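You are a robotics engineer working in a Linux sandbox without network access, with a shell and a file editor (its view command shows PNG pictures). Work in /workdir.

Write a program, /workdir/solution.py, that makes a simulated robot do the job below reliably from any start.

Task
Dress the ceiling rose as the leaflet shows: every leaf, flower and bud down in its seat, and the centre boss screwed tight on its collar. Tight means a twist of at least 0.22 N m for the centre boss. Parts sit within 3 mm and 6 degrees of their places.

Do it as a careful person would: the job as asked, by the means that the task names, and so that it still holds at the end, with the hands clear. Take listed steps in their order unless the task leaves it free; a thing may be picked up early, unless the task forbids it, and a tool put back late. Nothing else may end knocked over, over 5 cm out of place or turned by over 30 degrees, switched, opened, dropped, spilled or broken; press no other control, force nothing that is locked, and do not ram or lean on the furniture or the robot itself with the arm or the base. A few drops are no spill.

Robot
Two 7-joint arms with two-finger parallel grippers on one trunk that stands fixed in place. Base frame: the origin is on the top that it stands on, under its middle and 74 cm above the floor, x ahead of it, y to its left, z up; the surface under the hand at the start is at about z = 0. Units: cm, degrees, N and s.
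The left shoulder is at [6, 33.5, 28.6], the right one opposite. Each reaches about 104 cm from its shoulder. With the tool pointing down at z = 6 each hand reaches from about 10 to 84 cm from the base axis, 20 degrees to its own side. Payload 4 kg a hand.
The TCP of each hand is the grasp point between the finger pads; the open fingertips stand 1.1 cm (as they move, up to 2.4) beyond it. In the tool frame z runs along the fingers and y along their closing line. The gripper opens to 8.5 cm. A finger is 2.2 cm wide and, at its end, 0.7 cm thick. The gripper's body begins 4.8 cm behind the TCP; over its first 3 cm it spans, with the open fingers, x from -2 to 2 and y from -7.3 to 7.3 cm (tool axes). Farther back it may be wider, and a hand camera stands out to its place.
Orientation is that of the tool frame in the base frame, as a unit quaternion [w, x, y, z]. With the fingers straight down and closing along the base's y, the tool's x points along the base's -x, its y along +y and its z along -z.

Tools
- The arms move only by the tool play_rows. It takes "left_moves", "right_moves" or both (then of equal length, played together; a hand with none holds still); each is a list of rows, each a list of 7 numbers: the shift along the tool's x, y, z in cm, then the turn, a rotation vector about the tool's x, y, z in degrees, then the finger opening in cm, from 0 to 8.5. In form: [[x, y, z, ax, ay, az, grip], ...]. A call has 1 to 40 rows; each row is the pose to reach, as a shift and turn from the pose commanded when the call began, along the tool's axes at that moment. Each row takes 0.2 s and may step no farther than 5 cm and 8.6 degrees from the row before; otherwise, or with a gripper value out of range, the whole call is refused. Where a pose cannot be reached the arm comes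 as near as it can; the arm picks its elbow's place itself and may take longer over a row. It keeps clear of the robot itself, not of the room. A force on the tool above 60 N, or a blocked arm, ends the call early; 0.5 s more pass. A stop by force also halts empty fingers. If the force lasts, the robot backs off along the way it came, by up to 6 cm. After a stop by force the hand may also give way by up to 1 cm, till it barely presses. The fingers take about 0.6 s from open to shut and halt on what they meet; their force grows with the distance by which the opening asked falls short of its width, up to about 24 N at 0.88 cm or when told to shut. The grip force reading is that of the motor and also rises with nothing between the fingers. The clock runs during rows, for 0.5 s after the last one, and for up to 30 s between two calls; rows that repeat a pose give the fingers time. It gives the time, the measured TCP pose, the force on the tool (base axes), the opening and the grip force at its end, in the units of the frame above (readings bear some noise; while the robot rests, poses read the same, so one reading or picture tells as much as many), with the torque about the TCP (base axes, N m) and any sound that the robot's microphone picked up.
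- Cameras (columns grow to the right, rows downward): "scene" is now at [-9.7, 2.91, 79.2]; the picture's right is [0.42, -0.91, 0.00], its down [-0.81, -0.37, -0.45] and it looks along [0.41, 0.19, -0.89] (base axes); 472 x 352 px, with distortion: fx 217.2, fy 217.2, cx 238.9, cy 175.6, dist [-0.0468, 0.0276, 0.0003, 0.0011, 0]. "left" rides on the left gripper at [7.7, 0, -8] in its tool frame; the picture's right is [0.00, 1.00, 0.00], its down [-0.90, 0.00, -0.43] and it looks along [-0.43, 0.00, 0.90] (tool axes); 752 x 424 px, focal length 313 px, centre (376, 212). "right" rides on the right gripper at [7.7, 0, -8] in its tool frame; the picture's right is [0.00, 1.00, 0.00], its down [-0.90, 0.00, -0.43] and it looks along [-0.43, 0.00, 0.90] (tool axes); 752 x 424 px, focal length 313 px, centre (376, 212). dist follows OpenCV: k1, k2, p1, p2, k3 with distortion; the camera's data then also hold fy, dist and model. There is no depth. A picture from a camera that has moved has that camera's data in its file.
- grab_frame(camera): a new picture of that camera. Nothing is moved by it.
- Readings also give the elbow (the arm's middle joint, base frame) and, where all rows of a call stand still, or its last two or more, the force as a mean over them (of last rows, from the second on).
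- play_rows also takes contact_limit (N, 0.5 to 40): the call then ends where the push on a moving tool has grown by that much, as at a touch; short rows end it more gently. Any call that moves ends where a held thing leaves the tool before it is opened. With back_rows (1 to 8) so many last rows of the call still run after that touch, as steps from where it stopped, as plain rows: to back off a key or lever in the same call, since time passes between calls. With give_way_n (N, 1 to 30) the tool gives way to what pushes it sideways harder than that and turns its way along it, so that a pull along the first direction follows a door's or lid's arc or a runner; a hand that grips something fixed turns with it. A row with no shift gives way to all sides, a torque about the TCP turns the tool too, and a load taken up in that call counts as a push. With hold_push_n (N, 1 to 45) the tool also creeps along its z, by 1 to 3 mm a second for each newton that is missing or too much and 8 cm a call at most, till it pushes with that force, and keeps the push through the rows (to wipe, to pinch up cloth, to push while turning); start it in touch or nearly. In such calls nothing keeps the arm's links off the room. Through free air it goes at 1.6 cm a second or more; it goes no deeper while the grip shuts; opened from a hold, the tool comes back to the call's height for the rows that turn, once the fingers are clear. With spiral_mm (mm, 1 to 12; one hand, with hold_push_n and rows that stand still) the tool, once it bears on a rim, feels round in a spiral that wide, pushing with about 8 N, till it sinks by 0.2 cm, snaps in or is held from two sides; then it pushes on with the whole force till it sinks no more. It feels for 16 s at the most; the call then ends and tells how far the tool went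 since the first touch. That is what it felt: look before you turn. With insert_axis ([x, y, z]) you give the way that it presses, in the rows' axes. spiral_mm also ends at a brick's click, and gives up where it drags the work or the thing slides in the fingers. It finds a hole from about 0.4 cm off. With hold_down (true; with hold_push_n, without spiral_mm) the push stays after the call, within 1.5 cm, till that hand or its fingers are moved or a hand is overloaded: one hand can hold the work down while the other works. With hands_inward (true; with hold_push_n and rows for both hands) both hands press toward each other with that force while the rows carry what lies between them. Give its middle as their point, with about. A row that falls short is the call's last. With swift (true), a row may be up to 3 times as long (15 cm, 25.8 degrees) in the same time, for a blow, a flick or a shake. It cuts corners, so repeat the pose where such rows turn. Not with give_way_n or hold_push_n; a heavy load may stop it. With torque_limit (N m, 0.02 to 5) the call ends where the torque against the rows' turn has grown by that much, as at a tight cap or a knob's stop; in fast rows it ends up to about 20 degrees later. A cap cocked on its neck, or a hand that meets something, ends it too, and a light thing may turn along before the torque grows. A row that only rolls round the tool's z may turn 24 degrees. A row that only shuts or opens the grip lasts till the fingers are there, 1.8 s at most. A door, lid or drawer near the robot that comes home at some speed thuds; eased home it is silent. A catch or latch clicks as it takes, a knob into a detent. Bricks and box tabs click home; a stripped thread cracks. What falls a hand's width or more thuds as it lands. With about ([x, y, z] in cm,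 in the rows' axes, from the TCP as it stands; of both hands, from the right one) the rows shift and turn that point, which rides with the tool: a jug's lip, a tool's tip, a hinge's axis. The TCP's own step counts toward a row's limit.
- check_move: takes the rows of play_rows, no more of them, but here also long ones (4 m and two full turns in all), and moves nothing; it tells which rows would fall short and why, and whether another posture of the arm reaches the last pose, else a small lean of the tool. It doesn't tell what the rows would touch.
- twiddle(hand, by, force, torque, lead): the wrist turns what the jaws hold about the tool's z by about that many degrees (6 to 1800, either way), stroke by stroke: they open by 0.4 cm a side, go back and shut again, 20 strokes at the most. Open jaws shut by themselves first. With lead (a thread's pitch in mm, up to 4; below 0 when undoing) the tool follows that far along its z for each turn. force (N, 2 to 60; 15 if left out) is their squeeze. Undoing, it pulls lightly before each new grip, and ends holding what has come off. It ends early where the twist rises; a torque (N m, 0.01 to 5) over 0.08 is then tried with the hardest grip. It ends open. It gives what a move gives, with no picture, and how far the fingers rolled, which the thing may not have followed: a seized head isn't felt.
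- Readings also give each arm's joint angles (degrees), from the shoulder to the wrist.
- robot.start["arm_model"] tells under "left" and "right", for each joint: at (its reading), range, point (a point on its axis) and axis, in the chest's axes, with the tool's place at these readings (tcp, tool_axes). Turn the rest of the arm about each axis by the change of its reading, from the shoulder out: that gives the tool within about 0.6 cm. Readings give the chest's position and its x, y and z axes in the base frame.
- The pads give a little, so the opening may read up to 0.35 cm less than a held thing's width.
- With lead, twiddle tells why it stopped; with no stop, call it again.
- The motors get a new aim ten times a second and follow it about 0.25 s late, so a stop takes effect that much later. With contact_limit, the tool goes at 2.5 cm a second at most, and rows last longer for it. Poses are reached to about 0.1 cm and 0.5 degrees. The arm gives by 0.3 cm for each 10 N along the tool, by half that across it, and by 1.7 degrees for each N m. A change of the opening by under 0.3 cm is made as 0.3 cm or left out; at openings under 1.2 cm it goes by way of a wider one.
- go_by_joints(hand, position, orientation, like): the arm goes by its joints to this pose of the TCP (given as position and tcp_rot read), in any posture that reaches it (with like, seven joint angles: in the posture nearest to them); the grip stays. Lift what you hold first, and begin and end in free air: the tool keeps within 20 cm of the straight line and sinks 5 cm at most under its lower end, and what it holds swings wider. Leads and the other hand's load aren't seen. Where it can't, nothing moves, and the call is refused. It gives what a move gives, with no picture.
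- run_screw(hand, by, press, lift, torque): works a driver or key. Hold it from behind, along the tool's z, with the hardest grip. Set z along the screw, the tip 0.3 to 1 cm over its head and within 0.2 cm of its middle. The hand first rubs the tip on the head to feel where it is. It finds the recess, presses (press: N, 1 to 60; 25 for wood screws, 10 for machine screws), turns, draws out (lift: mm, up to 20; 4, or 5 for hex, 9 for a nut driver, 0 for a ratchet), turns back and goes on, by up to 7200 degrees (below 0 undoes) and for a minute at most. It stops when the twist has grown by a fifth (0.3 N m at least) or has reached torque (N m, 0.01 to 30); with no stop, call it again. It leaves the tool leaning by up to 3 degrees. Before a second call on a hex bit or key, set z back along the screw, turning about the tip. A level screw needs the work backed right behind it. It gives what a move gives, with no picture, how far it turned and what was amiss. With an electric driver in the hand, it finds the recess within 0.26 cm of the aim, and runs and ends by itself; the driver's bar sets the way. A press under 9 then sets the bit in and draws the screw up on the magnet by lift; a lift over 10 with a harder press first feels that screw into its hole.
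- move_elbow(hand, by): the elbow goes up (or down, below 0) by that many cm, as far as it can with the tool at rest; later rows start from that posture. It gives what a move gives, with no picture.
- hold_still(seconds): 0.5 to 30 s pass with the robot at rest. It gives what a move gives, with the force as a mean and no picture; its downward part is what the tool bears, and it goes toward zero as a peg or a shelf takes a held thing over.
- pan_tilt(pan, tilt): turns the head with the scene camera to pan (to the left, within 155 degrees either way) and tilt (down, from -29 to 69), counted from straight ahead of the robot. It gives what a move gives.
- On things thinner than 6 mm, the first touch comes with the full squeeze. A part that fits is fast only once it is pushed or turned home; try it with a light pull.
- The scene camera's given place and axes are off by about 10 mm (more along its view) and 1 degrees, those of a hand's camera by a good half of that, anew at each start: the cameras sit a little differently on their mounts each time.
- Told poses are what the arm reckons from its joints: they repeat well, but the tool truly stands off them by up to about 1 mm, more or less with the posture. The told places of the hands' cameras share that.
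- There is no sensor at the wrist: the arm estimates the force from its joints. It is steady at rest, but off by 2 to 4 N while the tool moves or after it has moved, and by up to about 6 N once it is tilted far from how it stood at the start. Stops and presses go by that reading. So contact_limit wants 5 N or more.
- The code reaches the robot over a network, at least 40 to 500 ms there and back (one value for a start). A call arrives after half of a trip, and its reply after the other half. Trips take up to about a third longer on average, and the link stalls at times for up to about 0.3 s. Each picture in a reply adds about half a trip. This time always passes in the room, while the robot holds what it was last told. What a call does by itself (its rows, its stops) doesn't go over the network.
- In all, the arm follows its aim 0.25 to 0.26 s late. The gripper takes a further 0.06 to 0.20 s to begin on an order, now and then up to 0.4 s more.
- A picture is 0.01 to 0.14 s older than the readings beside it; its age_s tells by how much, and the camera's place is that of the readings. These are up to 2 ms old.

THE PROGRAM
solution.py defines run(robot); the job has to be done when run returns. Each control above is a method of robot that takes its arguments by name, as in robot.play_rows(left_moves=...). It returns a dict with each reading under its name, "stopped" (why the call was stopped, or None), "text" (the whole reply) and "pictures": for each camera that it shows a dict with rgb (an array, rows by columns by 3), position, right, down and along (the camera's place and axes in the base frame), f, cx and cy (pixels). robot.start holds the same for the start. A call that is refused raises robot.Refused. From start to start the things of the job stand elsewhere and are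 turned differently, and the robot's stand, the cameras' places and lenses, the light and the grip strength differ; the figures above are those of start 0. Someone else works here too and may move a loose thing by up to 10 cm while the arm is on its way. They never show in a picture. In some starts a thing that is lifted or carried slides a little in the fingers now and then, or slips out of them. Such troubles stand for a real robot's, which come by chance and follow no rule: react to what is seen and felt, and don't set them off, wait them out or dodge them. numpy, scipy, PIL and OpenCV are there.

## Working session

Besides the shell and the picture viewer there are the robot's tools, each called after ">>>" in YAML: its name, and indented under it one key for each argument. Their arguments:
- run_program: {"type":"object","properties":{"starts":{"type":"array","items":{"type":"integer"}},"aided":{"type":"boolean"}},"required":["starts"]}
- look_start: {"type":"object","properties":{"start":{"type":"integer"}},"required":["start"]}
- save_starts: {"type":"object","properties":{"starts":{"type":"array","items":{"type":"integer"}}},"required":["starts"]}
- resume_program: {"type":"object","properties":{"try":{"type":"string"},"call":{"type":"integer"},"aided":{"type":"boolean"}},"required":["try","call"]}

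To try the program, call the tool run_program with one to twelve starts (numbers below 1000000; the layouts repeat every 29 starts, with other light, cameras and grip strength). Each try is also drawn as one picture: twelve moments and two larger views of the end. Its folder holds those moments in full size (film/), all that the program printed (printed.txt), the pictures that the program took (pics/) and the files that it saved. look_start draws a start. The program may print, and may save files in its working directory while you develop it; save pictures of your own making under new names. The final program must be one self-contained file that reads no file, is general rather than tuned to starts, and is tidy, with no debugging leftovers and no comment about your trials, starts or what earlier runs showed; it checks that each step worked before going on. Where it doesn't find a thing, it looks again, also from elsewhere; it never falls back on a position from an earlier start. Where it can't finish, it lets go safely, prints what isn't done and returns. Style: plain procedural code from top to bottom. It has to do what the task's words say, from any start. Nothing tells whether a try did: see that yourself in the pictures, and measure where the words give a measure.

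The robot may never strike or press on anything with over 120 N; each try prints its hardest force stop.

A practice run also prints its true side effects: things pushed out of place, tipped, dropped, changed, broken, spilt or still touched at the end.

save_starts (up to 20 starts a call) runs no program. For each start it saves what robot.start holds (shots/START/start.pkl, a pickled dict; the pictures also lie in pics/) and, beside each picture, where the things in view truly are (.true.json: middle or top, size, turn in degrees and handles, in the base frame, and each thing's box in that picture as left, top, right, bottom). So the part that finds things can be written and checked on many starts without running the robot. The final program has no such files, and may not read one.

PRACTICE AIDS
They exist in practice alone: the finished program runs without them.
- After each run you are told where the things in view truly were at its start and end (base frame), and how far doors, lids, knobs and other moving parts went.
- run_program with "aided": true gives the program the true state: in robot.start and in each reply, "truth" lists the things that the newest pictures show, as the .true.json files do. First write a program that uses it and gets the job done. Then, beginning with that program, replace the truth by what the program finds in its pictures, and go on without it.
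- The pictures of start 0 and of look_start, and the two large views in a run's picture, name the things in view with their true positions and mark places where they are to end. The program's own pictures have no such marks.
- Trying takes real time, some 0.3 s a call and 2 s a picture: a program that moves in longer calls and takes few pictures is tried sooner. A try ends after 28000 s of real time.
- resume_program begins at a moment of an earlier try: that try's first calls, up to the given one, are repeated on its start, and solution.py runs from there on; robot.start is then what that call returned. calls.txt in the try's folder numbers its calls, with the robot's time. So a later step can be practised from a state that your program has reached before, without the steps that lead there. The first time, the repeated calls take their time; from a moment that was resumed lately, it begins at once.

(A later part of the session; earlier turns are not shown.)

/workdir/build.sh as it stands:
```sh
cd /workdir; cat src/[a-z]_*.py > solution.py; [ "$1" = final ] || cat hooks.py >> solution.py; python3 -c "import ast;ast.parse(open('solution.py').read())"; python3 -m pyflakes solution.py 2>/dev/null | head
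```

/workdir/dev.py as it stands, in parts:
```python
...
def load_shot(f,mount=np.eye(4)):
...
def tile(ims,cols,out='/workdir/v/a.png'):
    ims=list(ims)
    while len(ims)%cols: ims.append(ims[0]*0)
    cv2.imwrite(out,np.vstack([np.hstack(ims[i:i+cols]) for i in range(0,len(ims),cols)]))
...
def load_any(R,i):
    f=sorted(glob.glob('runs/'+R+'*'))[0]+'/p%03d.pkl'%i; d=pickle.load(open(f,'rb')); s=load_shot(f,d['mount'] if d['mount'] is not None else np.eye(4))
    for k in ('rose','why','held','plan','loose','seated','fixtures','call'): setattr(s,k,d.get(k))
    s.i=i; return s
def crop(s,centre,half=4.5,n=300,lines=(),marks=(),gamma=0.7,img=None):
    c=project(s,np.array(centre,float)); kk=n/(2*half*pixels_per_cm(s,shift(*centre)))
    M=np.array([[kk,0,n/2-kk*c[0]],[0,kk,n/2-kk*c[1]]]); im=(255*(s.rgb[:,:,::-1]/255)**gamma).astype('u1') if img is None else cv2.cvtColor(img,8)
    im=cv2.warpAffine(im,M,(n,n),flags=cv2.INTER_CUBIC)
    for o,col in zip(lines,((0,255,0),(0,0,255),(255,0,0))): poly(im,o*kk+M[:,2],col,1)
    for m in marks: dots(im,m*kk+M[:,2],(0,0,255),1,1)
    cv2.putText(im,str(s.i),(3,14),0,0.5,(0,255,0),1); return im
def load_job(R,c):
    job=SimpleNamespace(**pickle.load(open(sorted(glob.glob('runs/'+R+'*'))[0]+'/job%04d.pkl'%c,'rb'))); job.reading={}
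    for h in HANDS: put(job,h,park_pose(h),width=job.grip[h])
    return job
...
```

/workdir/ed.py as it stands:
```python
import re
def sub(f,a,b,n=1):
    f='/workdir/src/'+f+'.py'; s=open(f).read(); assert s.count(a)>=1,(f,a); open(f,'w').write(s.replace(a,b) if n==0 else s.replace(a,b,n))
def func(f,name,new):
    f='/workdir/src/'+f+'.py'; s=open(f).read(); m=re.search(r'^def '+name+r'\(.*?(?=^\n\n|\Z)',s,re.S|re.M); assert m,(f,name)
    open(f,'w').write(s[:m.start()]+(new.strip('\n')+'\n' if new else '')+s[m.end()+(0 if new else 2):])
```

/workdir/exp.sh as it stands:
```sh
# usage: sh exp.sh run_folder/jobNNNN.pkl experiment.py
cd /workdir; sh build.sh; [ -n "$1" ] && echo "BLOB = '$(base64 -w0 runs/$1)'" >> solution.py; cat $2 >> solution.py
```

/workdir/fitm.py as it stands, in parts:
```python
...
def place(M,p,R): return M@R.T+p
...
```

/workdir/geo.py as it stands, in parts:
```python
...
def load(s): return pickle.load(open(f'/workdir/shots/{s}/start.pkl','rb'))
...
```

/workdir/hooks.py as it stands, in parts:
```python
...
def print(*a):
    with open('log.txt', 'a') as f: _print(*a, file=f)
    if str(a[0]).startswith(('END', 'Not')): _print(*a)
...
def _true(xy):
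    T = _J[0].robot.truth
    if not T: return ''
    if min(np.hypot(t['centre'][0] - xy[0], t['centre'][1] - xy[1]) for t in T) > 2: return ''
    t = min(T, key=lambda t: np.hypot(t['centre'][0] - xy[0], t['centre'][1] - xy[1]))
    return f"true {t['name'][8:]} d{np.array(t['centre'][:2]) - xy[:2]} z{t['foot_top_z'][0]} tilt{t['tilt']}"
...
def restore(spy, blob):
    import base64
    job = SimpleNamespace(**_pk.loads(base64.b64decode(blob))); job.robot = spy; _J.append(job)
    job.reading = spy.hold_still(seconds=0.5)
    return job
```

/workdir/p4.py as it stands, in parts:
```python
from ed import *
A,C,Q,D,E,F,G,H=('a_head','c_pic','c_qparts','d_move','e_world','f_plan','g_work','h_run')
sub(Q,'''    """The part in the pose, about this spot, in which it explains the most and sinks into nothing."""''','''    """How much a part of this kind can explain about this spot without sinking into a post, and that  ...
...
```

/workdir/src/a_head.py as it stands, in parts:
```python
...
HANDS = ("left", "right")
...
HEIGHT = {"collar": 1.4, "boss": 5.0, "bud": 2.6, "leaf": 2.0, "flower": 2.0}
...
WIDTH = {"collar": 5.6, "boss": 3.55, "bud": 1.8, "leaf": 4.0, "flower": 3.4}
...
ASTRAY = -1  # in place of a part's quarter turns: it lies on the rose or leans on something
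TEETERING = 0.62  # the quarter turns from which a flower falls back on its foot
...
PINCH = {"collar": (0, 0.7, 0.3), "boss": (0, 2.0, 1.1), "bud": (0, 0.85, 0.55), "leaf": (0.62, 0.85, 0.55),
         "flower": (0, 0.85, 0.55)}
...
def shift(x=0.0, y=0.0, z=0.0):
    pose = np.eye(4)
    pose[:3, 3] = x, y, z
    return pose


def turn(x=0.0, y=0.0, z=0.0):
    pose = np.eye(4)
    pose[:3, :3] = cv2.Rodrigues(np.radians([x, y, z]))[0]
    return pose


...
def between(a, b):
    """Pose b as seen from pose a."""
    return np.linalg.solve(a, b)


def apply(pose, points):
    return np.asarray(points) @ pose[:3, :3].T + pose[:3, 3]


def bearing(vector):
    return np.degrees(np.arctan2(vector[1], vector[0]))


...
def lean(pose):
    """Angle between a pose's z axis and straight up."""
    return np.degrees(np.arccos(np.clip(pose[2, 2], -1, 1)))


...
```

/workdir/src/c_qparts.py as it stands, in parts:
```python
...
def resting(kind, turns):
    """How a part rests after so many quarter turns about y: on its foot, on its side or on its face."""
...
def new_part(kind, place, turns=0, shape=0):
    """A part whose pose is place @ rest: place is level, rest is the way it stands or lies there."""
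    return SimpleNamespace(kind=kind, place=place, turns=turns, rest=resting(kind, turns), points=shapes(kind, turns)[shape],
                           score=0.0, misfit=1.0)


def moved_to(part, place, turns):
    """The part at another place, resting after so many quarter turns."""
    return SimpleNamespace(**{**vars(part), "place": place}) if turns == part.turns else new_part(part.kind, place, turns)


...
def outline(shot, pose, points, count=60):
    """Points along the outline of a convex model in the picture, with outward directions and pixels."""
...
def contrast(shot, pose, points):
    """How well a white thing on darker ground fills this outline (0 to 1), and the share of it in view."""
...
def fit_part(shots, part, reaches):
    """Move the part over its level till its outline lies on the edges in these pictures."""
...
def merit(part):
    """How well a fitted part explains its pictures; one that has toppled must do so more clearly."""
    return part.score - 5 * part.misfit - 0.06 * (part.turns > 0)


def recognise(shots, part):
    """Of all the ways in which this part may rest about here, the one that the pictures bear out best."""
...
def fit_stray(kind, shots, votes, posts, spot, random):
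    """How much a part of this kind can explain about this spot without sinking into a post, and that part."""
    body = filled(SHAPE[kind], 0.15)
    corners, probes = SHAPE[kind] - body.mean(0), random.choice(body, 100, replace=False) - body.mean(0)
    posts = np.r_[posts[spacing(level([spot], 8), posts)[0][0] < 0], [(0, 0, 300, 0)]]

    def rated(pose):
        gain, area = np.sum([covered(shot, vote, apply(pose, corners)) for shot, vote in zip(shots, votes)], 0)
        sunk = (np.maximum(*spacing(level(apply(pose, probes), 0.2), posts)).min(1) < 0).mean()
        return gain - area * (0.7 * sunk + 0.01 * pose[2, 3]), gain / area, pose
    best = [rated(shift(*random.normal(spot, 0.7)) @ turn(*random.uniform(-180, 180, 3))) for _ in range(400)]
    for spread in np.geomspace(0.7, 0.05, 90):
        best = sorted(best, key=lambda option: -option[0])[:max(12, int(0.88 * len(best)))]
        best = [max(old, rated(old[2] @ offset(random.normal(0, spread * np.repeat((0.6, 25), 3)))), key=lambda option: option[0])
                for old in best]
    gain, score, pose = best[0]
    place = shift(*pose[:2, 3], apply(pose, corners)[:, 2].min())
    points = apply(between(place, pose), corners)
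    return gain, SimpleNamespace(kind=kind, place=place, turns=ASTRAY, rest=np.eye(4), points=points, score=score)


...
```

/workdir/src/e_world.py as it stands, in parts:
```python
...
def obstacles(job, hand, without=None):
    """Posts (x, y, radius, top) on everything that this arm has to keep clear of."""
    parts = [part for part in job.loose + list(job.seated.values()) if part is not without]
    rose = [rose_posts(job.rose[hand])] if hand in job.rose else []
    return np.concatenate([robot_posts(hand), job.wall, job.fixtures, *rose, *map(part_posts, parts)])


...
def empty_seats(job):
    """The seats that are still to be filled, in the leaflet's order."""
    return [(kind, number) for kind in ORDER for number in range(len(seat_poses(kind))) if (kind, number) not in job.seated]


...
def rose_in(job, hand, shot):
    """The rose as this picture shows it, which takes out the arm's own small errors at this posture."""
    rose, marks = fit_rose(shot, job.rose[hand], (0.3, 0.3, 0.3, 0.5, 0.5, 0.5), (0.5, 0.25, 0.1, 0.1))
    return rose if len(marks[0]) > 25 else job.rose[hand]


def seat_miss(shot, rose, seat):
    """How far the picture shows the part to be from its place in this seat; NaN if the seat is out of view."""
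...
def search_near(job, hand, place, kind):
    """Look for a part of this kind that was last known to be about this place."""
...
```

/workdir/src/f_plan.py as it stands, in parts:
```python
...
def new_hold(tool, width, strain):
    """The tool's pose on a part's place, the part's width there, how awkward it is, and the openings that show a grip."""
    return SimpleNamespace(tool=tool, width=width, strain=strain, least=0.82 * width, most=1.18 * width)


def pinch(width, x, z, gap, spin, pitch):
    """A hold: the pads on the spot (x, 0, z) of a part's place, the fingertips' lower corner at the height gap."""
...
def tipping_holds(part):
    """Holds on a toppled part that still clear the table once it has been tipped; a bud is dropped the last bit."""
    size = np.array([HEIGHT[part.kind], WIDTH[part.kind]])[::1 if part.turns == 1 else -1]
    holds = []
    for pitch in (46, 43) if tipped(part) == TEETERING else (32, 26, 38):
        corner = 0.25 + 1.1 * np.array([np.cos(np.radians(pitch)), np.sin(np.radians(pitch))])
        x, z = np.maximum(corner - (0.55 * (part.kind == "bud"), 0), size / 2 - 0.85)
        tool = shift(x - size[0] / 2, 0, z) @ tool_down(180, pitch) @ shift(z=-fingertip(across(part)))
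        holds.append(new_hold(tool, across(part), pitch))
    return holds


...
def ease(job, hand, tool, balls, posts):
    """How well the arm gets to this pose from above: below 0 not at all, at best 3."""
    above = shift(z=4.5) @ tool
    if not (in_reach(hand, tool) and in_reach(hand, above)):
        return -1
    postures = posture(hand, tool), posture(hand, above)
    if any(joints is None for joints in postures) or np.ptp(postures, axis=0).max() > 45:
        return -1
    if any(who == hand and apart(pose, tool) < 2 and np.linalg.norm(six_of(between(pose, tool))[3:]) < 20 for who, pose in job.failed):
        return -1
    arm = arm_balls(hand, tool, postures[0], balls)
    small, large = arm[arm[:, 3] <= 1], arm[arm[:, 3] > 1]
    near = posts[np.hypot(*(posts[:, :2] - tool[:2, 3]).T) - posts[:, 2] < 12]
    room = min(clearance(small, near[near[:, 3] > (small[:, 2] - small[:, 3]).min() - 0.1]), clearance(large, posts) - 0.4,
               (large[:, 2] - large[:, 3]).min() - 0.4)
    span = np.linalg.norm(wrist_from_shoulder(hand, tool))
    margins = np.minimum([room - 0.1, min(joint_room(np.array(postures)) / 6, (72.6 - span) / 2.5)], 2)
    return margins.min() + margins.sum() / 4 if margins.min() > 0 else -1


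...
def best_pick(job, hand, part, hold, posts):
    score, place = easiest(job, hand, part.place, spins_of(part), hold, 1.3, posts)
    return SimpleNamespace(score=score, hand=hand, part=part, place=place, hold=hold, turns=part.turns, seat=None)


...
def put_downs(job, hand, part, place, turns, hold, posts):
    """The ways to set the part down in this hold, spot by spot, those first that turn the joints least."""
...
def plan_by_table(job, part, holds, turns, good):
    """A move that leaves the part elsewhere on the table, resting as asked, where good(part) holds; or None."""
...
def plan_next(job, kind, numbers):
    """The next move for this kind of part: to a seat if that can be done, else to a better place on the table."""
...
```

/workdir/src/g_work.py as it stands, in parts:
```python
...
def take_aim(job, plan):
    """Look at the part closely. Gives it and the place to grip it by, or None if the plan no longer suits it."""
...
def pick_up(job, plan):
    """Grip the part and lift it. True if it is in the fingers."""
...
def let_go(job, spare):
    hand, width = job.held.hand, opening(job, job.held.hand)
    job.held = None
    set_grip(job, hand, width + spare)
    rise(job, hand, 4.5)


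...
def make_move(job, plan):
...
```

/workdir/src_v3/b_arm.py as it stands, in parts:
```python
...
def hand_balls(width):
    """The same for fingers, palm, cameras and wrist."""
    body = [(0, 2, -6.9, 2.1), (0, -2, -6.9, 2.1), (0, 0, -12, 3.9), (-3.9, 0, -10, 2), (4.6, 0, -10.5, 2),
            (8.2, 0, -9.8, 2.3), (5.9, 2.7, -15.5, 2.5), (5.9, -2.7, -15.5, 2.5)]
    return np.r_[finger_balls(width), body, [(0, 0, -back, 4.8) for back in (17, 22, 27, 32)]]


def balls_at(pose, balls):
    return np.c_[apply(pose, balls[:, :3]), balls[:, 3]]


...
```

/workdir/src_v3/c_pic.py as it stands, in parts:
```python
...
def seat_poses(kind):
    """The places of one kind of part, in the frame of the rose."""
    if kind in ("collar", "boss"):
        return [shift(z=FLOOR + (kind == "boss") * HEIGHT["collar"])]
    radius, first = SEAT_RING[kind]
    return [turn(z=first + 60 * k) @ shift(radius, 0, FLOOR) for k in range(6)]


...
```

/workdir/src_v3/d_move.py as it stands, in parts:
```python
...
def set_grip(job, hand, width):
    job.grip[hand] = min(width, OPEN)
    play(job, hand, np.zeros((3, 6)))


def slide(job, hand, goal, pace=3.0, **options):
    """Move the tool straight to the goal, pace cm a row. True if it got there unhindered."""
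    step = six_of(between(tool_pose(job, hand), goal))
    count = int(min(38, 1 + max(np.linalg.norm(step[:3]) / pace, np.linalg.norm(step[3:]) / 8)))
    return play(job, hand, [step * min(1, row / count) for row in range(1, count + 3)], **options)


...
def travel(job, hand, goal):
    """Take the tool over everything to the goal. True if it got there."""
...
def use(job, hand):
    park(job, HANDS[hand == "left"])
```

View /workdir/v/a.png

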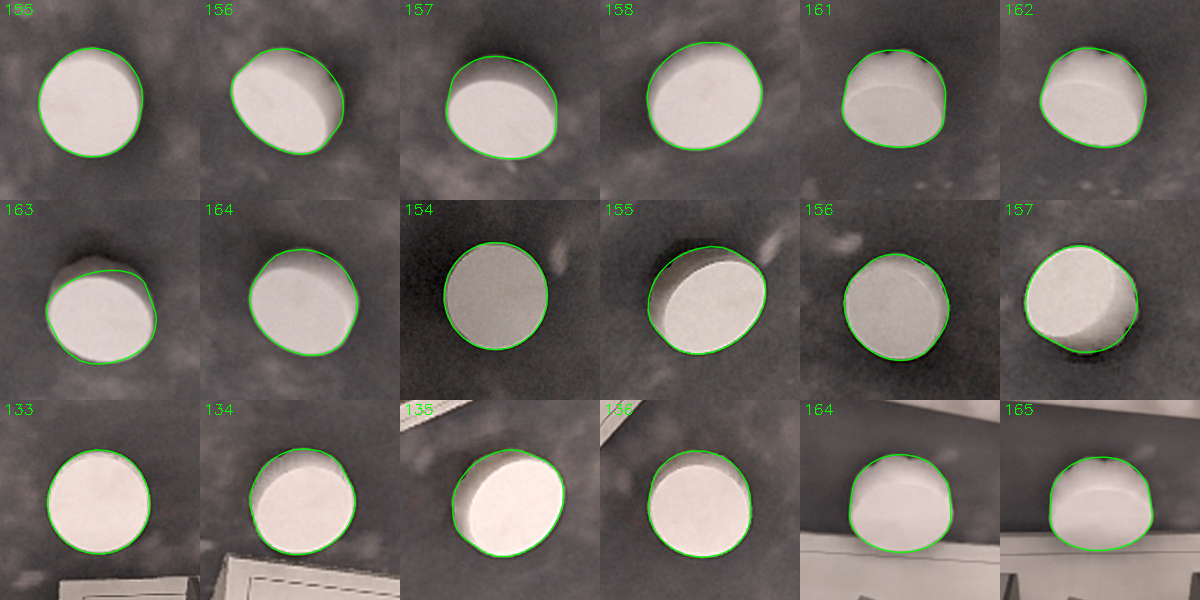

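```bash
cd /workdir; cat > t12.py <<'EOF'
from dev import *
import collections
n=collections.Counter()
for R in sorted(glob.glob('runs/023*'))[:12]:
    for f in sorted(glob.glob(R+'/p[01][0-9][0-9].pkl')):
        d=pickle.load(open(f,'rb'))
        p=d.get('plan')
        if p is None or p.part.kind!='flower' or d['why']!='take_aim': continue
        s=load_shot(f,d['mount']); r=recognise([s],new_part('flower',p.part.place))
        n[r.turns]+=1
        if r.turns: print(f,r.turns,r.score,r.misfit)
print(n)
EOF
OMP_NUM_THREADS=1 timeout 500 python3 t12.py
cat > e8.py <<'EOF'
def experiment(spy):
    job = restore(spy, BLOB)
    job.loose = [p if p.turns <= 0 else new_part(p.kind, p.place, p.turns) for p in job.loose]
    kind = empty_seats(job)[0][0]
    for _ in range(MOVES):
        if not empty_seats(job): break
        plan = plan_next(job, kind, [n for k, n in empty_seats(job) if k == kind])
        if plan is None: print('NO PLAN'); break
        make_move(job, plan)
        if not any(k == kind for k, _ in empty_seats(job)): break
MOVES = 6
EOF
sh exp.sh 028_start14/job1236.pkl e8.py; sed -n '1234,1238p' runs/028_start14/calls.txt | cut -c1-100
```

```text
Counter({0: 76})
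1234 2586.7 s go_by_joints
1235 2588.7 s go_by_joints
1236 2590.7 s go_by_joints
1237 2592.7 s play_rows
1238 2595.0 s go_by_joints
```

>>> resume_program:
  try: "028_start14"
  call: 1236
  aided: true

```text
start 14: the program ran to its end; ended at 2592 s after 1 calls; force stops 0; side effects: none; picture: runs/029_start14/film.png
truly, at the start (base frame, cm): plaster leaf middle [14.5, 29.7, 1.0], turned -86.0 degrees; plaster flower middle [33.0, -29.3, 1.0], turned 118.0 degrees; plaster bud middle [47.0, -32.9, 1.3], turned -64.0 degrees; plaster leaf middle [31.8, 35.9, 1.0], turned 17.0 degrees; plaster flower middle [18.8, -21.9, 1.0], turned 170.0 degrees; plaster bud middle [33.7, -44.4, 1.3], turned 114.0 degrees; plaster leaf middle [10.9, 10.2, 1.0], turned -177.0 degrees; plaster flower middle [33.7, -22.0, 1.0], turned 61.0 degrees; plaster bud middle [30.5, -39.9, 1.3], turned 169.0 degrees; plaster leaf middle [42.6, 28.1, 1.0], turned -102.0 degrees; plaster flower middle [58.1, -32.9, 1.0], turned -121.0 degrees; plaster bud middle [22.5, -45.2, 1.3], turned -127.0 degrees; plaster leaf middle [24.8, 22.9, 1.0], turned -141.0 degrees; plaster flower middle [14.3, -6.6, 1.0], turned -14.0 degrees; plaster bud middle [39.8, -34.3, 1.3], turned 171.0 degrees; plaster leaf middle [18.6, 40.6, 1.0], turned 171.0 degrees
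truly, at the end (base frame, cm): plaster leaf middle [26.1, -4.5, 3.6], turned -150.0 degrees; plaster flower middle [28.5, -9.5, 3.6], turned 119.0 degrees; plaster bud middle [37.3, -5.5, 3.9], turned 89.0 degrees; plaster leaf middle [41.8, 4.6, 3.6], turned 30.0 degrees; plaster flower middle [45.0, 0.0, 3.6], turned 123.0 degrees; plaster leaf middle [26.2, 4.4, 3.6], turned 150.0 degrees; plaster flower middle [39.5, -9.5, 3.6], turned 73.0 degrees; plaster leaf middle [41.7, -4.5, 3.6], turned -30.0 degrees; plaster flower middle [22.9, 0.0, 3.6], turned -14.0 degrees; plaster leaf middle [33.9, 9.0, 3.6], turned 90.0 degrees; plaster flower middle [42.1, -23.7, 0.9], turned 83.0 degrees; plaster leaf middle [33.9, -8.9, 3.6], turned -90.0 degrees; plaster flower middle [28.5, 9.6, 3.6], turned 154.0 degrees; fluted collar middle [34.0, 0.0, 3.3], turned 57.0 degrees; centre boss middle [34.0, 0.0, 6.5], turned 71.0 degrees; leaflet middle [64.2, 7.3, 13.3], turned -95.0 degrees
END 1 0 2592.2 seated 19 cpu 6
```

```bash
cd /workdir; cat runs/029_start14/log.txt; cat > t13.py <<'EOF'
from dev import *
job=load_job('028_start14',1236); p=job.loose[0]; print(p.place[:2,3],bearing(p.place[:,0]))
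p=new_part('flower',p.place,2); job.loose=[p]
for hold in tipping_holds(p):
    b=hand_balls(4.7); T=hold.tool; B=balls_at(T,b); big=B[:,3]>1
    T2=resting('flower',TEETERING)@between(p.rest,T); B2=balls_at(T2,b)
    print(hold.strain,180-lean(T2),'low',(B[big,2]-B[big,3]).min(),(B2[big,2]-B2[big,3]).min(),(B[~big,2]-B[~big,3]).min(),(B2[~big,2]-B2[~big,3]).min())
    for h in HANDS:
        posts=obstacles(job,h,p)
        print(h,[round(ease(job,h,p.place@turn(z=s)@T,b,posts),1) for s in range(0,360,30)])
        good=[(x,y,s) for x in range(10,60,8) for y in range(-48,49,8) for s in range(0,360,30) if ease(job,h,shift(x,y)@turn(z=s)@T2,b,posts)>1.2]
        print(len(good),good[:10])
EOF
OMP_NUM_THREADS=1 python3 t13.py
```

```text
NO PLAN
END 1 0 2592.2 seated 19 cpu 6
[ 41.802 -23.65 ] 163.59949235324447
46 66.20000000000002 low 1.2801795474327604 0.746730931850883 0.5188529004880816 0.509832713627871
left [np.float64(1.5), np.float64(1.5), -1, -1, -1, -1, -1, -1, -1, -1, -1, -1]
0 []
right [-1, -1, -1, np.float64(1.5), np.float64(1.5), np.float64(1.5), np.float64(1.5), -1, -1, -1, -1, -1]
0 []
43 69.2 low 1.991014328441027 0.12411453624335378 0.5251746085744781 0.5222292161872998
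left [np.float64(2.4), np.float64(2.4), -1, -1, -1, -1, -1, -1, -1, -1, -1, -1]
0 []
right [-1, -1, -1, np.float64(2.4), np.float64(2.4), np.float64(2.4), np.float64(2.4), -1, -1, -1, -1, -1]
0 []
```

```bash
cd /workdir; cat > t.py <<'EOF'
from ed import *
sub('f_plan','(large[:, 2] - large[:, 3]).min() - 0.4)','3 * (large[:, 2] - large[:, 3]).min() - 1.3)')
sub('f_plan','(46, 43) if','(46, 47.5) if')
EOF
python3 t.py; OMP_NUM_THREADS=1 python3 t13.py | cut -c1-200; sh exp.sh 028_start14/job1236.pkl e8.py
```

```text
[ 41.802 -23.65 ] 163.59949235324447
46 66.20000000000002 low 1.2801795474327604 0.746730931850883 0.5188529004880816 0.509832713627871
left [np.float64(2.3), np.float64(2.6), -1, -1, -1, -1, -1, -1, -1, -1, -1, -1]
30 [(10, -24, 180), (18, -40, 240), (18, -32, 210), (26, -48, 240), (26, -40, 240), (34, -48, 270), (34, -40, 240), (34, -32, 240), (34, -32, 330), (42, -48, 270)]
right [-1, -1, -1, np.float64(3.0), np.float64(3.0), np.float64(3.0), np.float64(3.0), -1, -1, -1, -1, -1]
38 [(10, 24, 180), (18, 32, 150), (18, 40, 120), (26, 32, 150), (26, 40, 120), (26, 48, 120), (34, 32, 30), (34, 32, 120), (34, 40, 120), (34, 48, 90)]
47.5 64.7 low 0.9212164232583033 1.0562721240993187 0.5150546939350115 0.5036986182926181
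left [np.float64(2.1), np.float64(1.9), -1, -1, -1, -1, -1, -1, -1, -1, -1, -1]
35 [(10, -24, 180), (18, -40, 210), (18, -40, 240), (18, -32, 210), (26, -48, 240), (26, -40, 240), (26, -32, 210), (26, 32, 300), (26, 48, 90), (34, -48, 270)]
right [-1, -1, -1, np.float64(2.2), np.float64(2.2), np.float64(2.2), np.float64(2.2), -1, -1, -1, -1, -1]
45 [(10, 24, 180), (18, 32, 150), (18, 40, 120), (18, 40, 150), (26, -48, 270), (26, -32, 60), (26, 32, 150), (26, 40, 120), (26, 48, 120), (34, 32, 30)]
```

>>> resume_program:
  try: "028_start14"
  call: 1236
  aided: true

```text
start 14: the program ran to its end; ended at 2808 s after 108 calls; force stops 0; side effects: none; picture: runs/030_start14/film.png
truly, at the start (base frame, cm): plaster leaf middle [14.5, 29.7, 1.0], turned -86.0 degrees; plaster flower middle [33.0, -29.3, 1.0], turned 118.0 degrees; plaster bud middle [47.0, -32.9, 1.3], turned -64.0 degrees; plaster leaf middle [31.8, 35.9, 1.0], turned 17.0 degrees; plaster flower middle [18.8, -21.9, 1.0], turned 170.0 degrees; plaster bud middle [33.7, -44.4, 1.3], turned 114.0 degrees; plaster leaf middle [10.9, 10.2, 1.0], turned -177.0 degrees; plaster flower middle [33.7, -22.0, 1.0], turned 61.0 degrees; plaster bud middle [30.5, -39.9, 1.3], turned 169.0 degrees; plaster leaf middle [42.6, 28.1, 1.0], turned -102.0 degrees; plaster flower middle [58.1, -32.9, 1.0], turned -121.0 degrees; plaster bud middle [22.5, -45.2, 1.3], turned -127.0 degrees; plaster leaf middle [24.8, 22.9, 1.0], turned -141.0 degrees; plaster flower middle [14.3, -6.6, 1.0], turned -14.0 degrees; plaster bud middle [39.8, -34.3, 1.3], turned 171.0 degrees; plaster leaf middle [18.6, 40.6, 1.0], turned 171.0 degrees
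truly, at the end (base frame, cm): plaster leaf middle [26.1, -4.5, 3.6], turned -150.0 degrees; plaster flower middle [28.5, -9.5, 3.6], turned 119.0 degrees; plaster leaf middle [41.8, 4.6, 3.6], turned 30.0 degrees; plaster flower middle [45.0, 0.0, 3.6], turned 123.0 degrees; plaster bud middle [27.6, 0.0, 3.9], turned -160.0 degrees; plaster leaf middle [26.2, 4.4, 3.6], turned 150.0 degrees; plaster flower middle [39.5, -9.5, 3.6], turned 73.0 degrees; plaster bud middle [37.2, 5.5, 3.9], turned -131.0 degrees; plaster leaf middle [41.7, -4.5, 3.6], turned -30.0 degrees; plaster flower middle [22.9, 0.0, 3.6], turned -14.0 degrees; plaster leaf middle [33.9, 9.0, 3.6], turned 90.0 degrees; plaster flower middle [39.4, 9.6, 3.6], turned -107.0 degrees; plaster bud middle [30.7, 5.6, 3.9], turned -176.0 degrees; plaster leaf middle [33.9, -8.9, 3.6], turned -90.0 degrees; plaster flower middle [28.5, 9.6, 3.6], turned 154.0 degrees; fluted collar middle [34.0, 0.0, 3.3], turned 57.0 degrees
END 108 11 2807.5 seated 20 cpu 3
```

```bash
cd /workdir; cat runs/030_start14/log.txt | cut -c1-200
```

```text
MOVE c1 p0 t2592 flower2>0 left [ 41.8 -23.7] pitch46 w3.40 -> [ 46. -24.] s2.5
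   seen1 flower 2>2 [ 41.8 -23.6] 1.00 0.032 true flower d[ 0.34 -0.15] z-0.5 tilt168
   PICK FAILED 19 4.71
MOVE c19 p1 t2627 flower2>2 right [ 41.8 -23.6] pitch0 w3.40 -> [ 42. -24.] s3.2
   sink 0.05 w3.4
MOVE c51 p3 t2695 flower2>0 right [ 42.  -23.9] pitch46 w3.40 -> [ 42. -24.] s3.3
   sink 0.17 w3.36
   SEARCH 75 5 [ 42.  -23.9   0. ]
   loose 1 seated 19
MOVE c85 p7 t2765 flower right [ 41.5 -26. ] pitch0 w3.40 -> 1 s2.7
   sink 0.04 w3.4
   felt True 0.04
   sits True 0.09 1.00 0.052 true flower d[0.04 0.07] z2.6 tilt0
END 108 11 2807.5 seated 20 cpu 3
```

```bash
cd /workdir; cat > e9.py <<'EOF'
def topple(job, kind, rng):
    global resting
    old = resting
    resting = lambda k, t: shift(z=3.0) @ turn(y=-(85 if k == 'bud' else 108)) @ shift(z=-1) if t == 0.5 else old(k, t)
    plan = None
    for part in sorted((p for p in job.loose if p.kind == kind and p.turns == 0), key=lambda p: rng.random()):
        holds = [pinch(WIDTH[kind], *PINCH[kind], 0, 38 if kind == 'bud' else 45)]
        holds = [new_hold(turn(z=180) @ holds[0].tool, WIDTH[kind], 40)]
        plan = plan_by_table(job, part, holds, 0.5, lambda *_: rng.random() < 0.3)
        if plan: break
    if plan and pick_up(job, plan):
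        there = moved_to(plan.part, plan.goal, 0.5)
        tool = there.place @ there.rest @ np.linalg.inv(job.held.pose)
        travel(job, plan.hand, shift(z=3) @ tool); slide(job, plan.hand, tool)
        print('   INJECT', kind, plan.goal[:2, 3].round(1))
        let_go(job, 1.3); resting = old
        search_near(job, plan.hand, plan.goal, kind)
    resting = old
def experiment(spy):
    job = restore(spy, BLOB); rng = np.random.default_rng(1)
    for kind in ['bud', 'flower'] * 5:
        topple(job, kind, rng)
        near = job.loose[-1]
        for _ in range(6):
            mine = [p for p in job.loose if p.kind == kind and (p.turns or p.score != -5)]
            others = [p for p in job.loose if p.kind == kind and p.score == -5]
            if not mine: print('LOST'); break
            bad = [p for p in job.loose if p.kind == kind and p.turns]
            if not bad:
                p = job.loose[-1]
                for q in job.loose:
                    if q.kind == kind and q is not p: q.kind = '_' + kind; WIDTH['_' + kind] = WIDTH[kind]; HEIGHT['_' + kind] = HEIGHT[kind]
                plan = plan_next(job, kind, range(6))
                for q in job.loose: q.kind = q.kind.lstrip('_')
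                if plan is None: print('NO PLAN'); break
                use(job, plan.hand); set_grip(job, plan.hand, 4.5); aim = take_aim(job, plan)
                if aim is not None: print('UPRIGHT', kind, _true(aim[0].place[:3, 3])); break
                continue
            for q in job.loose:
                if q.kind == kind and q is not bad[0]: q.kind = '_' + kind; WIDTH['_' + kind] = WIDTH[kind]; HEIGHT['_' + kind] = HEIGHT[kind]
            plan = plan_next(job, kind, range(6))
            for q in job.loose: q.kind = q.kind.lstrip('_')
            if plan is None: print('NO PLAN'); break
            make_move(job, plan)
EOF
ls runs/028_start7/job0*.pkl | head -3; sh exp.sh 028_start7/job0184.pkl e9.py
```

```text
runs/028_start7/job0184.pkl
runs/028_start7/job0211.pkl
runs/028_start7/job0245.pkl
```

>>> resume_program:
  try: "028_start7"
  call: 184
  aided: true

```text
start 7: the program ran to its end; ended at 1755 s after 913 calls; force stops 0; side effects: none; picture: runs/031_start7/film.png
truly, at the start (base frame, cm): plaster leaf middle [5.2, 15.0, 1.0], turned -130.0 degrees; plaster flower middle [31.2, -33.2, 1.0], turned 25.0 degrees; plaster bud middle [24.1, -38.0, 1.3], turned -42.0 degrees; plaster leaf middle [23.9, 12.0, 1.0], turned -131.0 degrees; plaster flower middle [39.0, -39.5, 1.0], turned -165.0 degrees; plaster bud middle [53.5, -23.4, 1.3], turned -166.0 degrees; plaster leaf middle [26.2, 34.9, 1.0], turned -38.0 degrees; plaster flower middle [40.5, -52.9, 1.0], turned -141.0 degrees; plaster bud middle [36.0, -45.6, 1.3], turned 4.0 degrees; plaster leaf middle [38.4, 35.5, 1.0], turned -166.0 degrees; plaster flower middle [17.6, -30.3, 1.0], turned -4.0 degrees; plaster bud middle [51.0, -41.7, 1.3],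 turned 116.0 degrees; plaster leaf middle [49.8, 16.1, 1.0], turned -60.0 degrees; plaster bud middle [37.7, -29.6, 1.3], turned 116.0 degrees; plaster leaf middle [40.1, 14.0, 1.0], turned 95.0 degrees; plaster flower middle [51.5, -33.8, 1.0], turned -88.0 degrees
truly, at the end (base frame, cm): plaster leaf middle [5.2, 15.0, 1.0], turned -130.0 degrees; plaster flower middle [58.4, -47.6, 0.9], turned -58.0 degrees; plaster bud middle [24.1, -38.0, 1.3], turned -42.0 degrees; plaster leaf middle [23.9, 12.0, 1.0], turned -131.0 degrees; plaster bud middle [49.9, -57.9, 1.3], turned 134.0 degrees; plaster leaf middle [26.2, 34.9, 1.0], turned -38.0 degrees; plaster flower middle [40.5, -52.9, 1.0], turned -141.0 degrees; plaster bud middle [49.9, -50.0, 1.3], turned 14.0 degrees; plaster leaf middle [38.4, 35.5, 1.0], turned -166.0 degrees; plaster flower middle [33.9, -54.3, 1.0], turned -146.0 degrees; plaster leaf middle [49.8, 16.1, 1.0], turned -60.0 degrees; plaster flower middle [14.2, -38.3, 1.0], turned -138.0 degrees; plaster bud middle [49.9, 37.9, 1.3], turned -128.0 degrees; plaster leaf middle [40.1, 14.0, 1.0], turned 95.0 degrees; plaster flower middle [30.1, 22.1, 0.9], turned -91.0 degrees; fluted collar middle [15.5, 21.6, 0.7], turned 40.0 degrees
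END 913 119 1755.2 seated 0 cpu 72
```

```bash
cd /workdir; grep -v "via\|loose" runs/031_start7/log.txt | cut -c1-150
```

```text
   INJECT bud [ 50.  -49.9]
   SEARCH 24 2 [ 50.  -49.9   0. ]
   seen1 bud 0>1 [ 52.3 -48.8] 1.00 0.031 true bud d[-0.02  0.03] z-0.3 tilt94
   seen4 bud 0>1 [ 52.3 -48.8] 1.00 0.037 true bud d[-0.04  0.03] z-0.3 tilt94
MOVE c55 p8 t360 bud1>0 right [ 52.3 -48.8] pitch32 w1.80 -> [ 50. -50.] s1.6
   sink 0.38 w1.72
UPRIGHT bud true bud d[-0.01  0.09] z0.0 tilt0
   INJECT flower [ 30.  -45.9]
   SEARCH 111 13 [ 30.  -45.9   0. ]
   seen2 flower 0>1 [ 30.3 -46.7] 0.99 0.055 true flower d[0.09 0.24] z-0.4 tilt90
MOVE c120 p15 t472 flower1>0 right [ 30.3 -46.7] pitch26 w3.40 -> [ 30. -54.] s3.2
   sink 0.03 w3.37
UPRIGHT flower true flower d[0.03 0.08] z0.0 tilt0
   seen1 bud 0>1 [ 49.2 -50.1] 0.89 0.036 true bud d[0.94 0.07] z0.0 tilt0
   seen4 bud 0>0 [ 50.1 -50.1] 0.79 0.062 true bud d[-0.05  0.06] z0.0 tilt0
   INJECT bud [ 50.  -49.9]
   SEARCH 198 23 [ 50.  -49.9   0. ]
   seen1 bud 0>1 [ 48.9 -49.7] 1.00 0.033 true bud d[0.05 0.09] z-0.3 tilt94
   seen4 bud 0>1 [ 48.9 -49.7] 1.00 0.043 true bud d[0.03 0.15] z-0.3 tilt94
MOVE c228 p29 t640 bud1>0 right [ 48.9 -49.7] pitch32 w1.80 -> [ 50. -50.] s2.9
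   sink 0.36 w1.72
UPRIGHT bud true bud d[-0.01  0.1 ] z0.0 tilt0
   seen1 flower 0>0 [ 31.1 -33.1] 0.77 0.059 true flower d[ 0.12 -0.06] z0.0 tilt0
   INJECT flower [ 58.  -53.9]
   SEARCH 274 34 [ 58.  -53.9   0. ]
   seen1 flower 0>2 [ 56.3 -56.8] 1.00 0.014 true flower d[ 0.06 -0.05] z-0.5 tilt168
   seen4 flower 0>2 [ 56.3 -56.7] 1.00 0.045 true flower d[ 0.06 -0.05] z-0.5 tilt168
MOVE c305 p40 t767 flower2>0 right [ 56.3 -56.7] pitch46 w3.40 -> [ 58. -54.] s1.1
   sink 0.12 w3.33
   SEARCH 327 42 [ 58.  -53.9   0. ]
UPRIGHT flower true flower d[-0.03  0.08] z0.0 tilt0
   INJECT bud [ 58.  -45.9]
   SEARCH 364 47 [ 58.  -45.9   0. ]
   seen1 bud 0>1 [ 56.3 -45.8] 1.00 0.039 true bud d[0.08 0.1 ] z-0.3 tilt90
   seen4 bud 0>1 [ 56.4 -45.8] 1.00 0.053 true bud d[0.03 0.09] z-0.3 tilt90
MOVE c394 p53 t911 bud1>0 right [ 56.4 -45.8] pitch32 w1.80 -> [ 50. -58.] s1.8
   sink 0.42 w1.75
UPRIGHT bud true bud d[0.07 0.1 ] z0.0 tilt0
   INJECT flower [ 34.  -57.9]
   SEARCH 440 58 [ 34.  -57.9   0. ]
UPRIGHT flower true flower d[0.02 0.02] z0.0 tilt0
   seen1 bud 0>0 [ 37.7 -29.4] 0.73 0.036 true bud d[ 0.05 -0.16] z0.0 tilt0
   INJECT bud [ 58.  -45.9]
   SEARCH 476 63 [ 58.  -45.9   0. ]
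   seen1 bud 0>1 [ 51.2 -45.4] 1.00 0.044 true bud d[-0.05  0.  ] z-0.4 tilt90
   seen4 bud 0>1 [ 51.1 -45.4] 1.00 0.040 true bud d[-0.04  0.02] z-0.4 tilt90
MOVE c506 p69 t1096 bud1>1 right [ 51.1 -45.4] pitch37 w2.59 -> [ 58. -46.] s2.6
   sink -0.01 w2.57
MOVE c520 p71 t1120 bud1>0 right [ 58.  -45.9] pitch32 w1.80 -> [50. 38.] s2.9
   sink 0.38 w1.82
UPRIGHT bud true bud d[ 0.1  -0.09] z0.0 tilt0
   seen1 flower 0>0 [ 51.3 -33.7] 0.76 0.074 true flower d[ 0.16 -0.12] z0.0 tilt0
   INJECT flower [14.   6.1]
   SEARCH 596 76 [14.   6.1  0. ]
   seen1 flower 0>2 [14.7  6.6] 1.00 0.011 true flower d[ 0.12 -0.18] z-0.5 tilt168
   seen4 flower 0>2 [14.6  6.4] 1.00 0.050 true flower d[0.17 0.01] z-0.5 tilt168
MOVE c627 p82 t1284 flower2>2 right [14.6  6.4] pitch34 w3.46 -> [30. 22.] s3.2
   sink 0.05 w3.46
MOVE c645 p84 t1318 flower2>2 right [30.  22.1] pitch0 w3.40 -> [30. 22.] s3.3
   sink 0.03 w3.37
MOVE c661 p86 t1345 flower2>2 right [30.  22.1] pitch0 w3.40 -> [30. 22.] s3.3
   sink 0.08 w3.37
MOVE c677 p88 t1369 flower2>2 right [30.  22.1] pitch0 w3.40 -> [30. 22.] s3.3
   sink 0.05 w3.37
MOVE c691 p90 t1392 flower2>2 right [30.  22.1] pitch0 w3.40 -> [30. 22.] s3.3
   sink 0.01 w3.37
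   INJECT bud [ 58.  -45.9]
   SEARCH 732 94 [ 58.  -45.9   0. ]
   seen1 bud 0>1 [ 58.8 -47.4] 1.00 0.036 true bud d[0.04 0.14] z-0.3 tilt94
   seen4 bud 0>1 [ 58.8 -47.4] 0.99 0.036 true bud d[0.01 0.1 ] z-0.3 tilt94
MOVE c761 p100 t1498 bud1>0 right [ 58.8 -47.4] pitch32 w1.80 -> [ 50. -58.] s2.7
   sink 0.40 w1.72
UPRIGHT bud true bud d[0.05 0.11] z0.0 tilt0
   INJECT flower [ 58.  -45.9]
   SEARCH 808 105 [ 58.  -45.9   0. ]
MOVE c818 p107 t1601 flower2>2 right [30.  22.1] pitch0 w3.40 -> [30. 22.] s3.2
   sink -0.01 w3.33
MOVE c837 p109 t1634 flower2>2 right [30.  22.1] pitch0 w3.40 -> [30. 22.] s3.3
   sink 0.02 w3.33
MOVE c851 p111 t1656 flower2>2 right [30.  22.1] pitch0 w3.40 -> [30. 22.] s3.3
   sink 0.01 w3.33
MOVE c866 p113 t1680 flower2>2 right [30.  22.1] pitch0 w3.40 -> [30. 22.] s3.3
   sink 0.01 w3.33
MOVE c882 p115 t1706 flower2>2 right [30.  22.1] pitch0 w3.40 -> [30. 22.] s3.3
   sink -0.00 w3.37
MOVE c897 p117 t1730 flower2>2 right [30.  22.1] pitch0 w3.40 -> [30. 22.] s3.3
   sink 0.03 w3.37
END 913 119 1755.2 seated 0 cpu 72
```

```bash
cd /workdir; cat > t13.py <<'EOF'
from dev import *
job=load_job('031_start7',661); p=[q for q in job.loose if q.turns==2][0]; print(p.place[:2,3],bearing(p.place[:,0]))
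for q in job.loose: q.kind=q.kind.lstrip('_')
def show():
  for hold in tipping_holds(p):
    for h in HANDS:
        posts=obstacles(job,h,p); pk=best_pick(job,h,p,hold,posts)
        t=time.time()
        print(h,hold.strain,round(pk.score,1),pk.score>0 and [q.place[:2,3].round().tolist() for q in put_downs(job,h,p,pk.place,TEETERING,hold,posts)][:8],time.time()-t)
show(); job.loose=[q for q in job.loose if q.kind=='flower']; show()
EOF
OMP_NUM_THREADS=1 python3 t13.py
```

```text
[29.956 22.112] -149.99999999999997
left 46 -1 False 4.5299530029296875e-06
right 46 2.1 [] 0.13695454597473145
left 47.5 -1 False 3.814697265625e-06
right 47.5 2.0 [] 0.13677144050598145
left 46 -1 False 1.1205673217773438e-05
right 46 3.2 [[30.0, 22.0], [34.0, 18.0], [26.0, 18.0], [34.0, 22.0], [26.0, 22.0], [38.0, 18.0], [22.0, 14.0], [22.0, 18.0]] 0.2953219413757324
left 47.5 -1 False 3.0994415283203125e-06
right 47.5 2.4 [[30.0, 22.0], [34.0, 18.0], [26.0, 18.0], [38.0, 14.0], [34.0, 22.0], [26.0, 22.0], [38.0, 18.0], [22.0, 14.0]] 0.30406713485717773
```

```bash
cd /workdir; cat > t.py <<'EOF'
from ed import *
sub('c_qparts','''    points = apply(between(place, pose), corners)
    return gain, SimpleNamespace(kind=kind, place=place, turns=ASTRAY, rest=np.eye(4), points=points, score=score)''','''    return gain, SimpleNamespace(kind=kind, place=place, turns=ASTRAY, rest=np.eye(4),
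                                 points=apply(between(place, pose), corners), score=score, misfit=1.0)''')
EOF
python3 t.py; cat > t14.py <<'EOF'
from dev import *
for R in sorted(glob.glob('runs/'+sys.argv[1]+'*')):
    F=sorted(glob.glob(R+'/p[0-9][0-9][0-9].pkl')); last=[]; bad=0; n=0; t=time.time()
    for f in F[20:]:
        d=pickle.load(open(f,'rb'))
        if d['why']=='put_in_seat' and d['held'] is None:
            s=load_shot(f,d['mount']); rose=rose_in(SimpleNamespace(rose={0:d['rose']}),0,s); m=seat_miss(s,rose,d['plan'].seat); n+=1
            if not m<0.27: print('  check',f,d['plan'].seat,m)
        if d['why']=='survey' and len(d['seated'])==20:
            s=load_shot(f,d['mount']); last.append((s,rose_in(SimpleNamespace(rose={0:d['rose']}),0,s)))
    M=np.array([[seat_miss(s,r,(k,i)) for s,r in last] for k in ('bud','leaf','flower') for i in range(6)])
    print(R,n,len(last),'worst',np.nanmax(np.fmin.reduce(M,1)) if last else None,'inf',np.isinf(M).sum(),'unseen',np.isnan(M).all(1).sum(),round(time.time()-t),flush=True)
EOF
export OMP_NUM_THREADS=1; (timeout 550 python3 t14.py 023 > v/o1.txt 2>&1 &); timeout 550 python3 t14.py 024 > v/o2.txt 2>&1; sleep 5; cat v/o1.txt v/o2.txt
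```

```text
runs/023_start10 19 2 worst 0.38267331773350655 inf 0 unseen 0 5
runs/023_start11 19 2 worst inf inf 3 unseen 0 7
runs/023_start12 19 2 worst inf inf 2 unseen 0 6
runs/023_start13 19 2 worst 0.27944122728506177 inf 0 unseen 0 4
  check runs/023_start14/p103.pkl ('flower', 3) inf
  check runs/023_start14/p107.pkl ('flower', 4) inf
  check runs/023_start14/p111.pkl ('flower', 5) inf
  check runs/023_start14/p119.pkl ('flower', 0) inf
runs/023_start14 19 2 worst inf inf 23 unseen 0 18
runs/023_start16 19 2 worst 0.2706600941063513 inf 3 unseen 0 4
  check runs/023_start17/p096.pkl ('flower', 4) inf
  check runs/023_start17/p104.pkl ('flower', 1) inf
runs/023_start17 19 2 worst inf inf 17 unseen 0 13
runs/023_start18 19 2 worst 0.2972607852071366 inf 6 unseen 0 6
runs/023_start2 19 2 worst inf inf 15 unseen 0 11
  check runs/023_start21/p114.pkl ('flower', 1) inf
runs/023_start21 19 2 worst inf inf 12 unseen 0 12
runs/023_start22 19 2 worst 0.1992461007525529 inf 0 unseen 0 6
  check runs/023_start9/p071.pkl ('leaf', 1) inf
  check runs/023_start9/p079.pkl ('leaf', 5) inf
  check runs/023_start9/p111.pkl ('flower', 0) inf
  check runs/023_start9/p115.pkl ('flower', 2) inf
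runs/023_start9 19 2 worst inf inf 24 unseen 0 16
  check runs/024_start23/p092.pkl ('flower', 5) inf
  check runs/024_start23/p096.pkl ('flower', 4) inf
  check runs/024_start23/p100.pkl ('flower', 2) inf
runs/024_start23 19 2 worst inf inf 6 unseen 0 8
runs/024_start24 19 2 worst 0.2581765492293539 inf 5 unseen 0 6
  check runs/024_start25/p097.pkl ('flower', 1) inf
  check runs/024_start25/p101.pkl ('flower', 0) inf
  check runs/024_start25/p105.pkl ('flower', 5) inf
  check runs/024_start25/p109.pkl ('flower', 4) inf
  check runs/024_start25/p117.pkl ('flower', 3) inf
  check runs/024_start25/p121.pkl ('flower', 2) inf
runs/024_start25 19 2 worst inf inf 21 unseen 0 21
  check runs/024_start26/p099.pkl ('flower', 0) inf
runs/024_start26 19 2 worst inf inf 9 unseen 0 9
runs/024_start27 19 2 worst 0.26771713697838634 inf 2 unseen 0 4
  check runs/024_start28/p098.pkl ('flower', 5) inf
  check runs/024_start28/p110.pkl ('flower', 0) inf
runs/024_start28 19 2 worst 0.4062086815480409 inf 6 unseen 0 7
runs/024_start29 19 2 worst 0.3619747291268488 inf 3 unseen 0 6
  check runs/024_start30/p101.pkl ('flower', 0) inf
  check runs/024_start30/p105.pkl ('flower', 4) inf
  check runs/024_start30/p109.pkl ('flower', 5) inf
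  check runs/024_start30/p113.pkl ('flower', 3) inf
runs/024_start30 19 2 worst inf inf 20 unseen 0 17
runs/024_start32 19 2 worst 0.2724584372510296 inf 2 unseen 0 4
runs/024_start33 19 2 worst 0.21094600617388076 inf 2 unseen 0 8
  check runs/024_start34/p074.pkl ('leaf', 5) inf
  check runs/024_start34/p078.pkl ('leaf', 4) inf
  check runs/024_start34/p100.pkl ('flower', 4) inf
  check runs/024_start34/p108.pkl ('flower', 2) inf
  check runs/024_start34/p112.pkl ('flower', 1) inf
runs/024_start34 19 2 worst inf inf 8 unseen 0 11
runs/024_start35 19 2 worst 0.23548478438357656 inf 0 unseen 0 7
```

```bash
cd /workdir; cat > t15.py <<'EOF'
from dev import *
ims=[]
def one(s,rose,seat,tag):
    place=rose@seat_poses(seat[0])[seat[1]]; part=new_part(seat[0],place)
    if contrast(s,place,part.points)[1]<0.9: return
    fit_part([s],part,(0.5,0.25,0.15))
    if merit(part)>=0.7 or part.score<0.6: return
    r=recognise([s],part)
    if r.turns:
        print(tag,seat,'%.2f %.3f -> %d %.2f %.3f  gain %.2f'%(part.score,part.misfit,r.turns,r.score,r.misfit,merit(r)-merit(part)))
        ims.append(crop(s,apply(place,(0,0,1)),4.5 if seat[0]=='leaf' else 3,200,[outline(s,part.place,part.points)[2],outline(s,r.place,r.points)[2]]))
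for R,idx in (('028_start11',range(166,172)),('023_start14',[103,107,120,121]),('023_start9',[71,79,111]),('024_start25',[97,101])):
    for i in idx:
        try: s=load_any(R,i)
        except Exception: continue
        rose=rose_in(SimpleNamespace(rose={0:s.rose}),0,s)
        seats=[s.plan.seat] if s.why=='put_in_seat' or R[:3]=='028' else [('flower',0),('flower',1),('flower',2),('leaf',0),('leaf',1),('bud',0),('bud',1),('bud',2)]
        if s.held is None:
            for seat in seats: one(s,rose,seat,f'{R} {i} {s.why}')
tile(ims[:24],6)
EOF
OMP_NUM_THREADS=1 python3 t15.py
```

```text
028_start11 167 put_in_seat ('flower', 3) 0.94 0.104 -> 2 0.99 0.028  gain 0.37
028_start11 168 survey ('flower', 3) 0.98 0.101 -> 2 0.99 0.058  gain 0.16
028_start11 169 survey ('flower', 3) 0.96 0.093 -> 2 0.97 0.053  gain 0.14
023_start14 103 put_in_seat ('flower', 3) 1.00 0.066 -> 2 1.00 0.041  gain 0.06
023_start14 107 put_in_seat ('flower', 4) 1.00 0.069 -> 2 1.00 0.033  gain 0.12
023_start14 120 survey ('flower', 0) 0.91 0.082 -> 2 0.91 0.046  gain 0.12
023_start14 120 survey ('flower', 1) 1.00 0.088 -> 2 1.00 0.048  gain 0.14
023_start14 120 survey ('flower', 2) 0.98 0.122 -> 2 0.98 0.059  gain 0.25
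023_start14 120 survey ('leaf', 0) 0.98 0.080 -> 2 0.97 0.042  gain 0.12
023_start14 120 survey ('leaf', 1) 0.98 0.097 -> 2 0.98 0.046  gain 0.20
023_start14 121 survey ('flower', 0) 0.97 0.103 -> 2 0.97 0.064  gain 0.14
023_start14 121 survey ('flower', 1) 0.99 0.078 -> 2 0.99 0.040  gain 0.13
023_start14 121 survey ('flower', 2) 0.96 0.070 -> 2 0.96 0.034  gain 0.12
023_start14 121 survey ('leaf', 0) 1.00 0.100 -> 2 0.99 0.058  gain 0.14
023_start14 121 survey ('leaf', 1) 0.98 0.108 -> 2 0.98 0.056  gain 0.20
023_start9 71 put_in_seat ('leaf', 1) 0.99 0.086 -> 2 0.96 0.048  gain 0.09
023_start9 79 put_in_seat ('leaf', 5) 0.92 0.091 -> 2 0.93 0.057  gain 0.11
023_start9 111 put_in_seat ('flower', 0) 1.00 0.071 -> 2 1.00 0.024  gain 0.17
024_start25 97 put_in_seat ('flower', 1) 1.00 0.075 -> 2 1.00 0.029  gain 0.17
024_start25 101 put_in_seat ('flower', 0) 1.00 0.062 -> 2 1.00 0.036  gain 0.07
```

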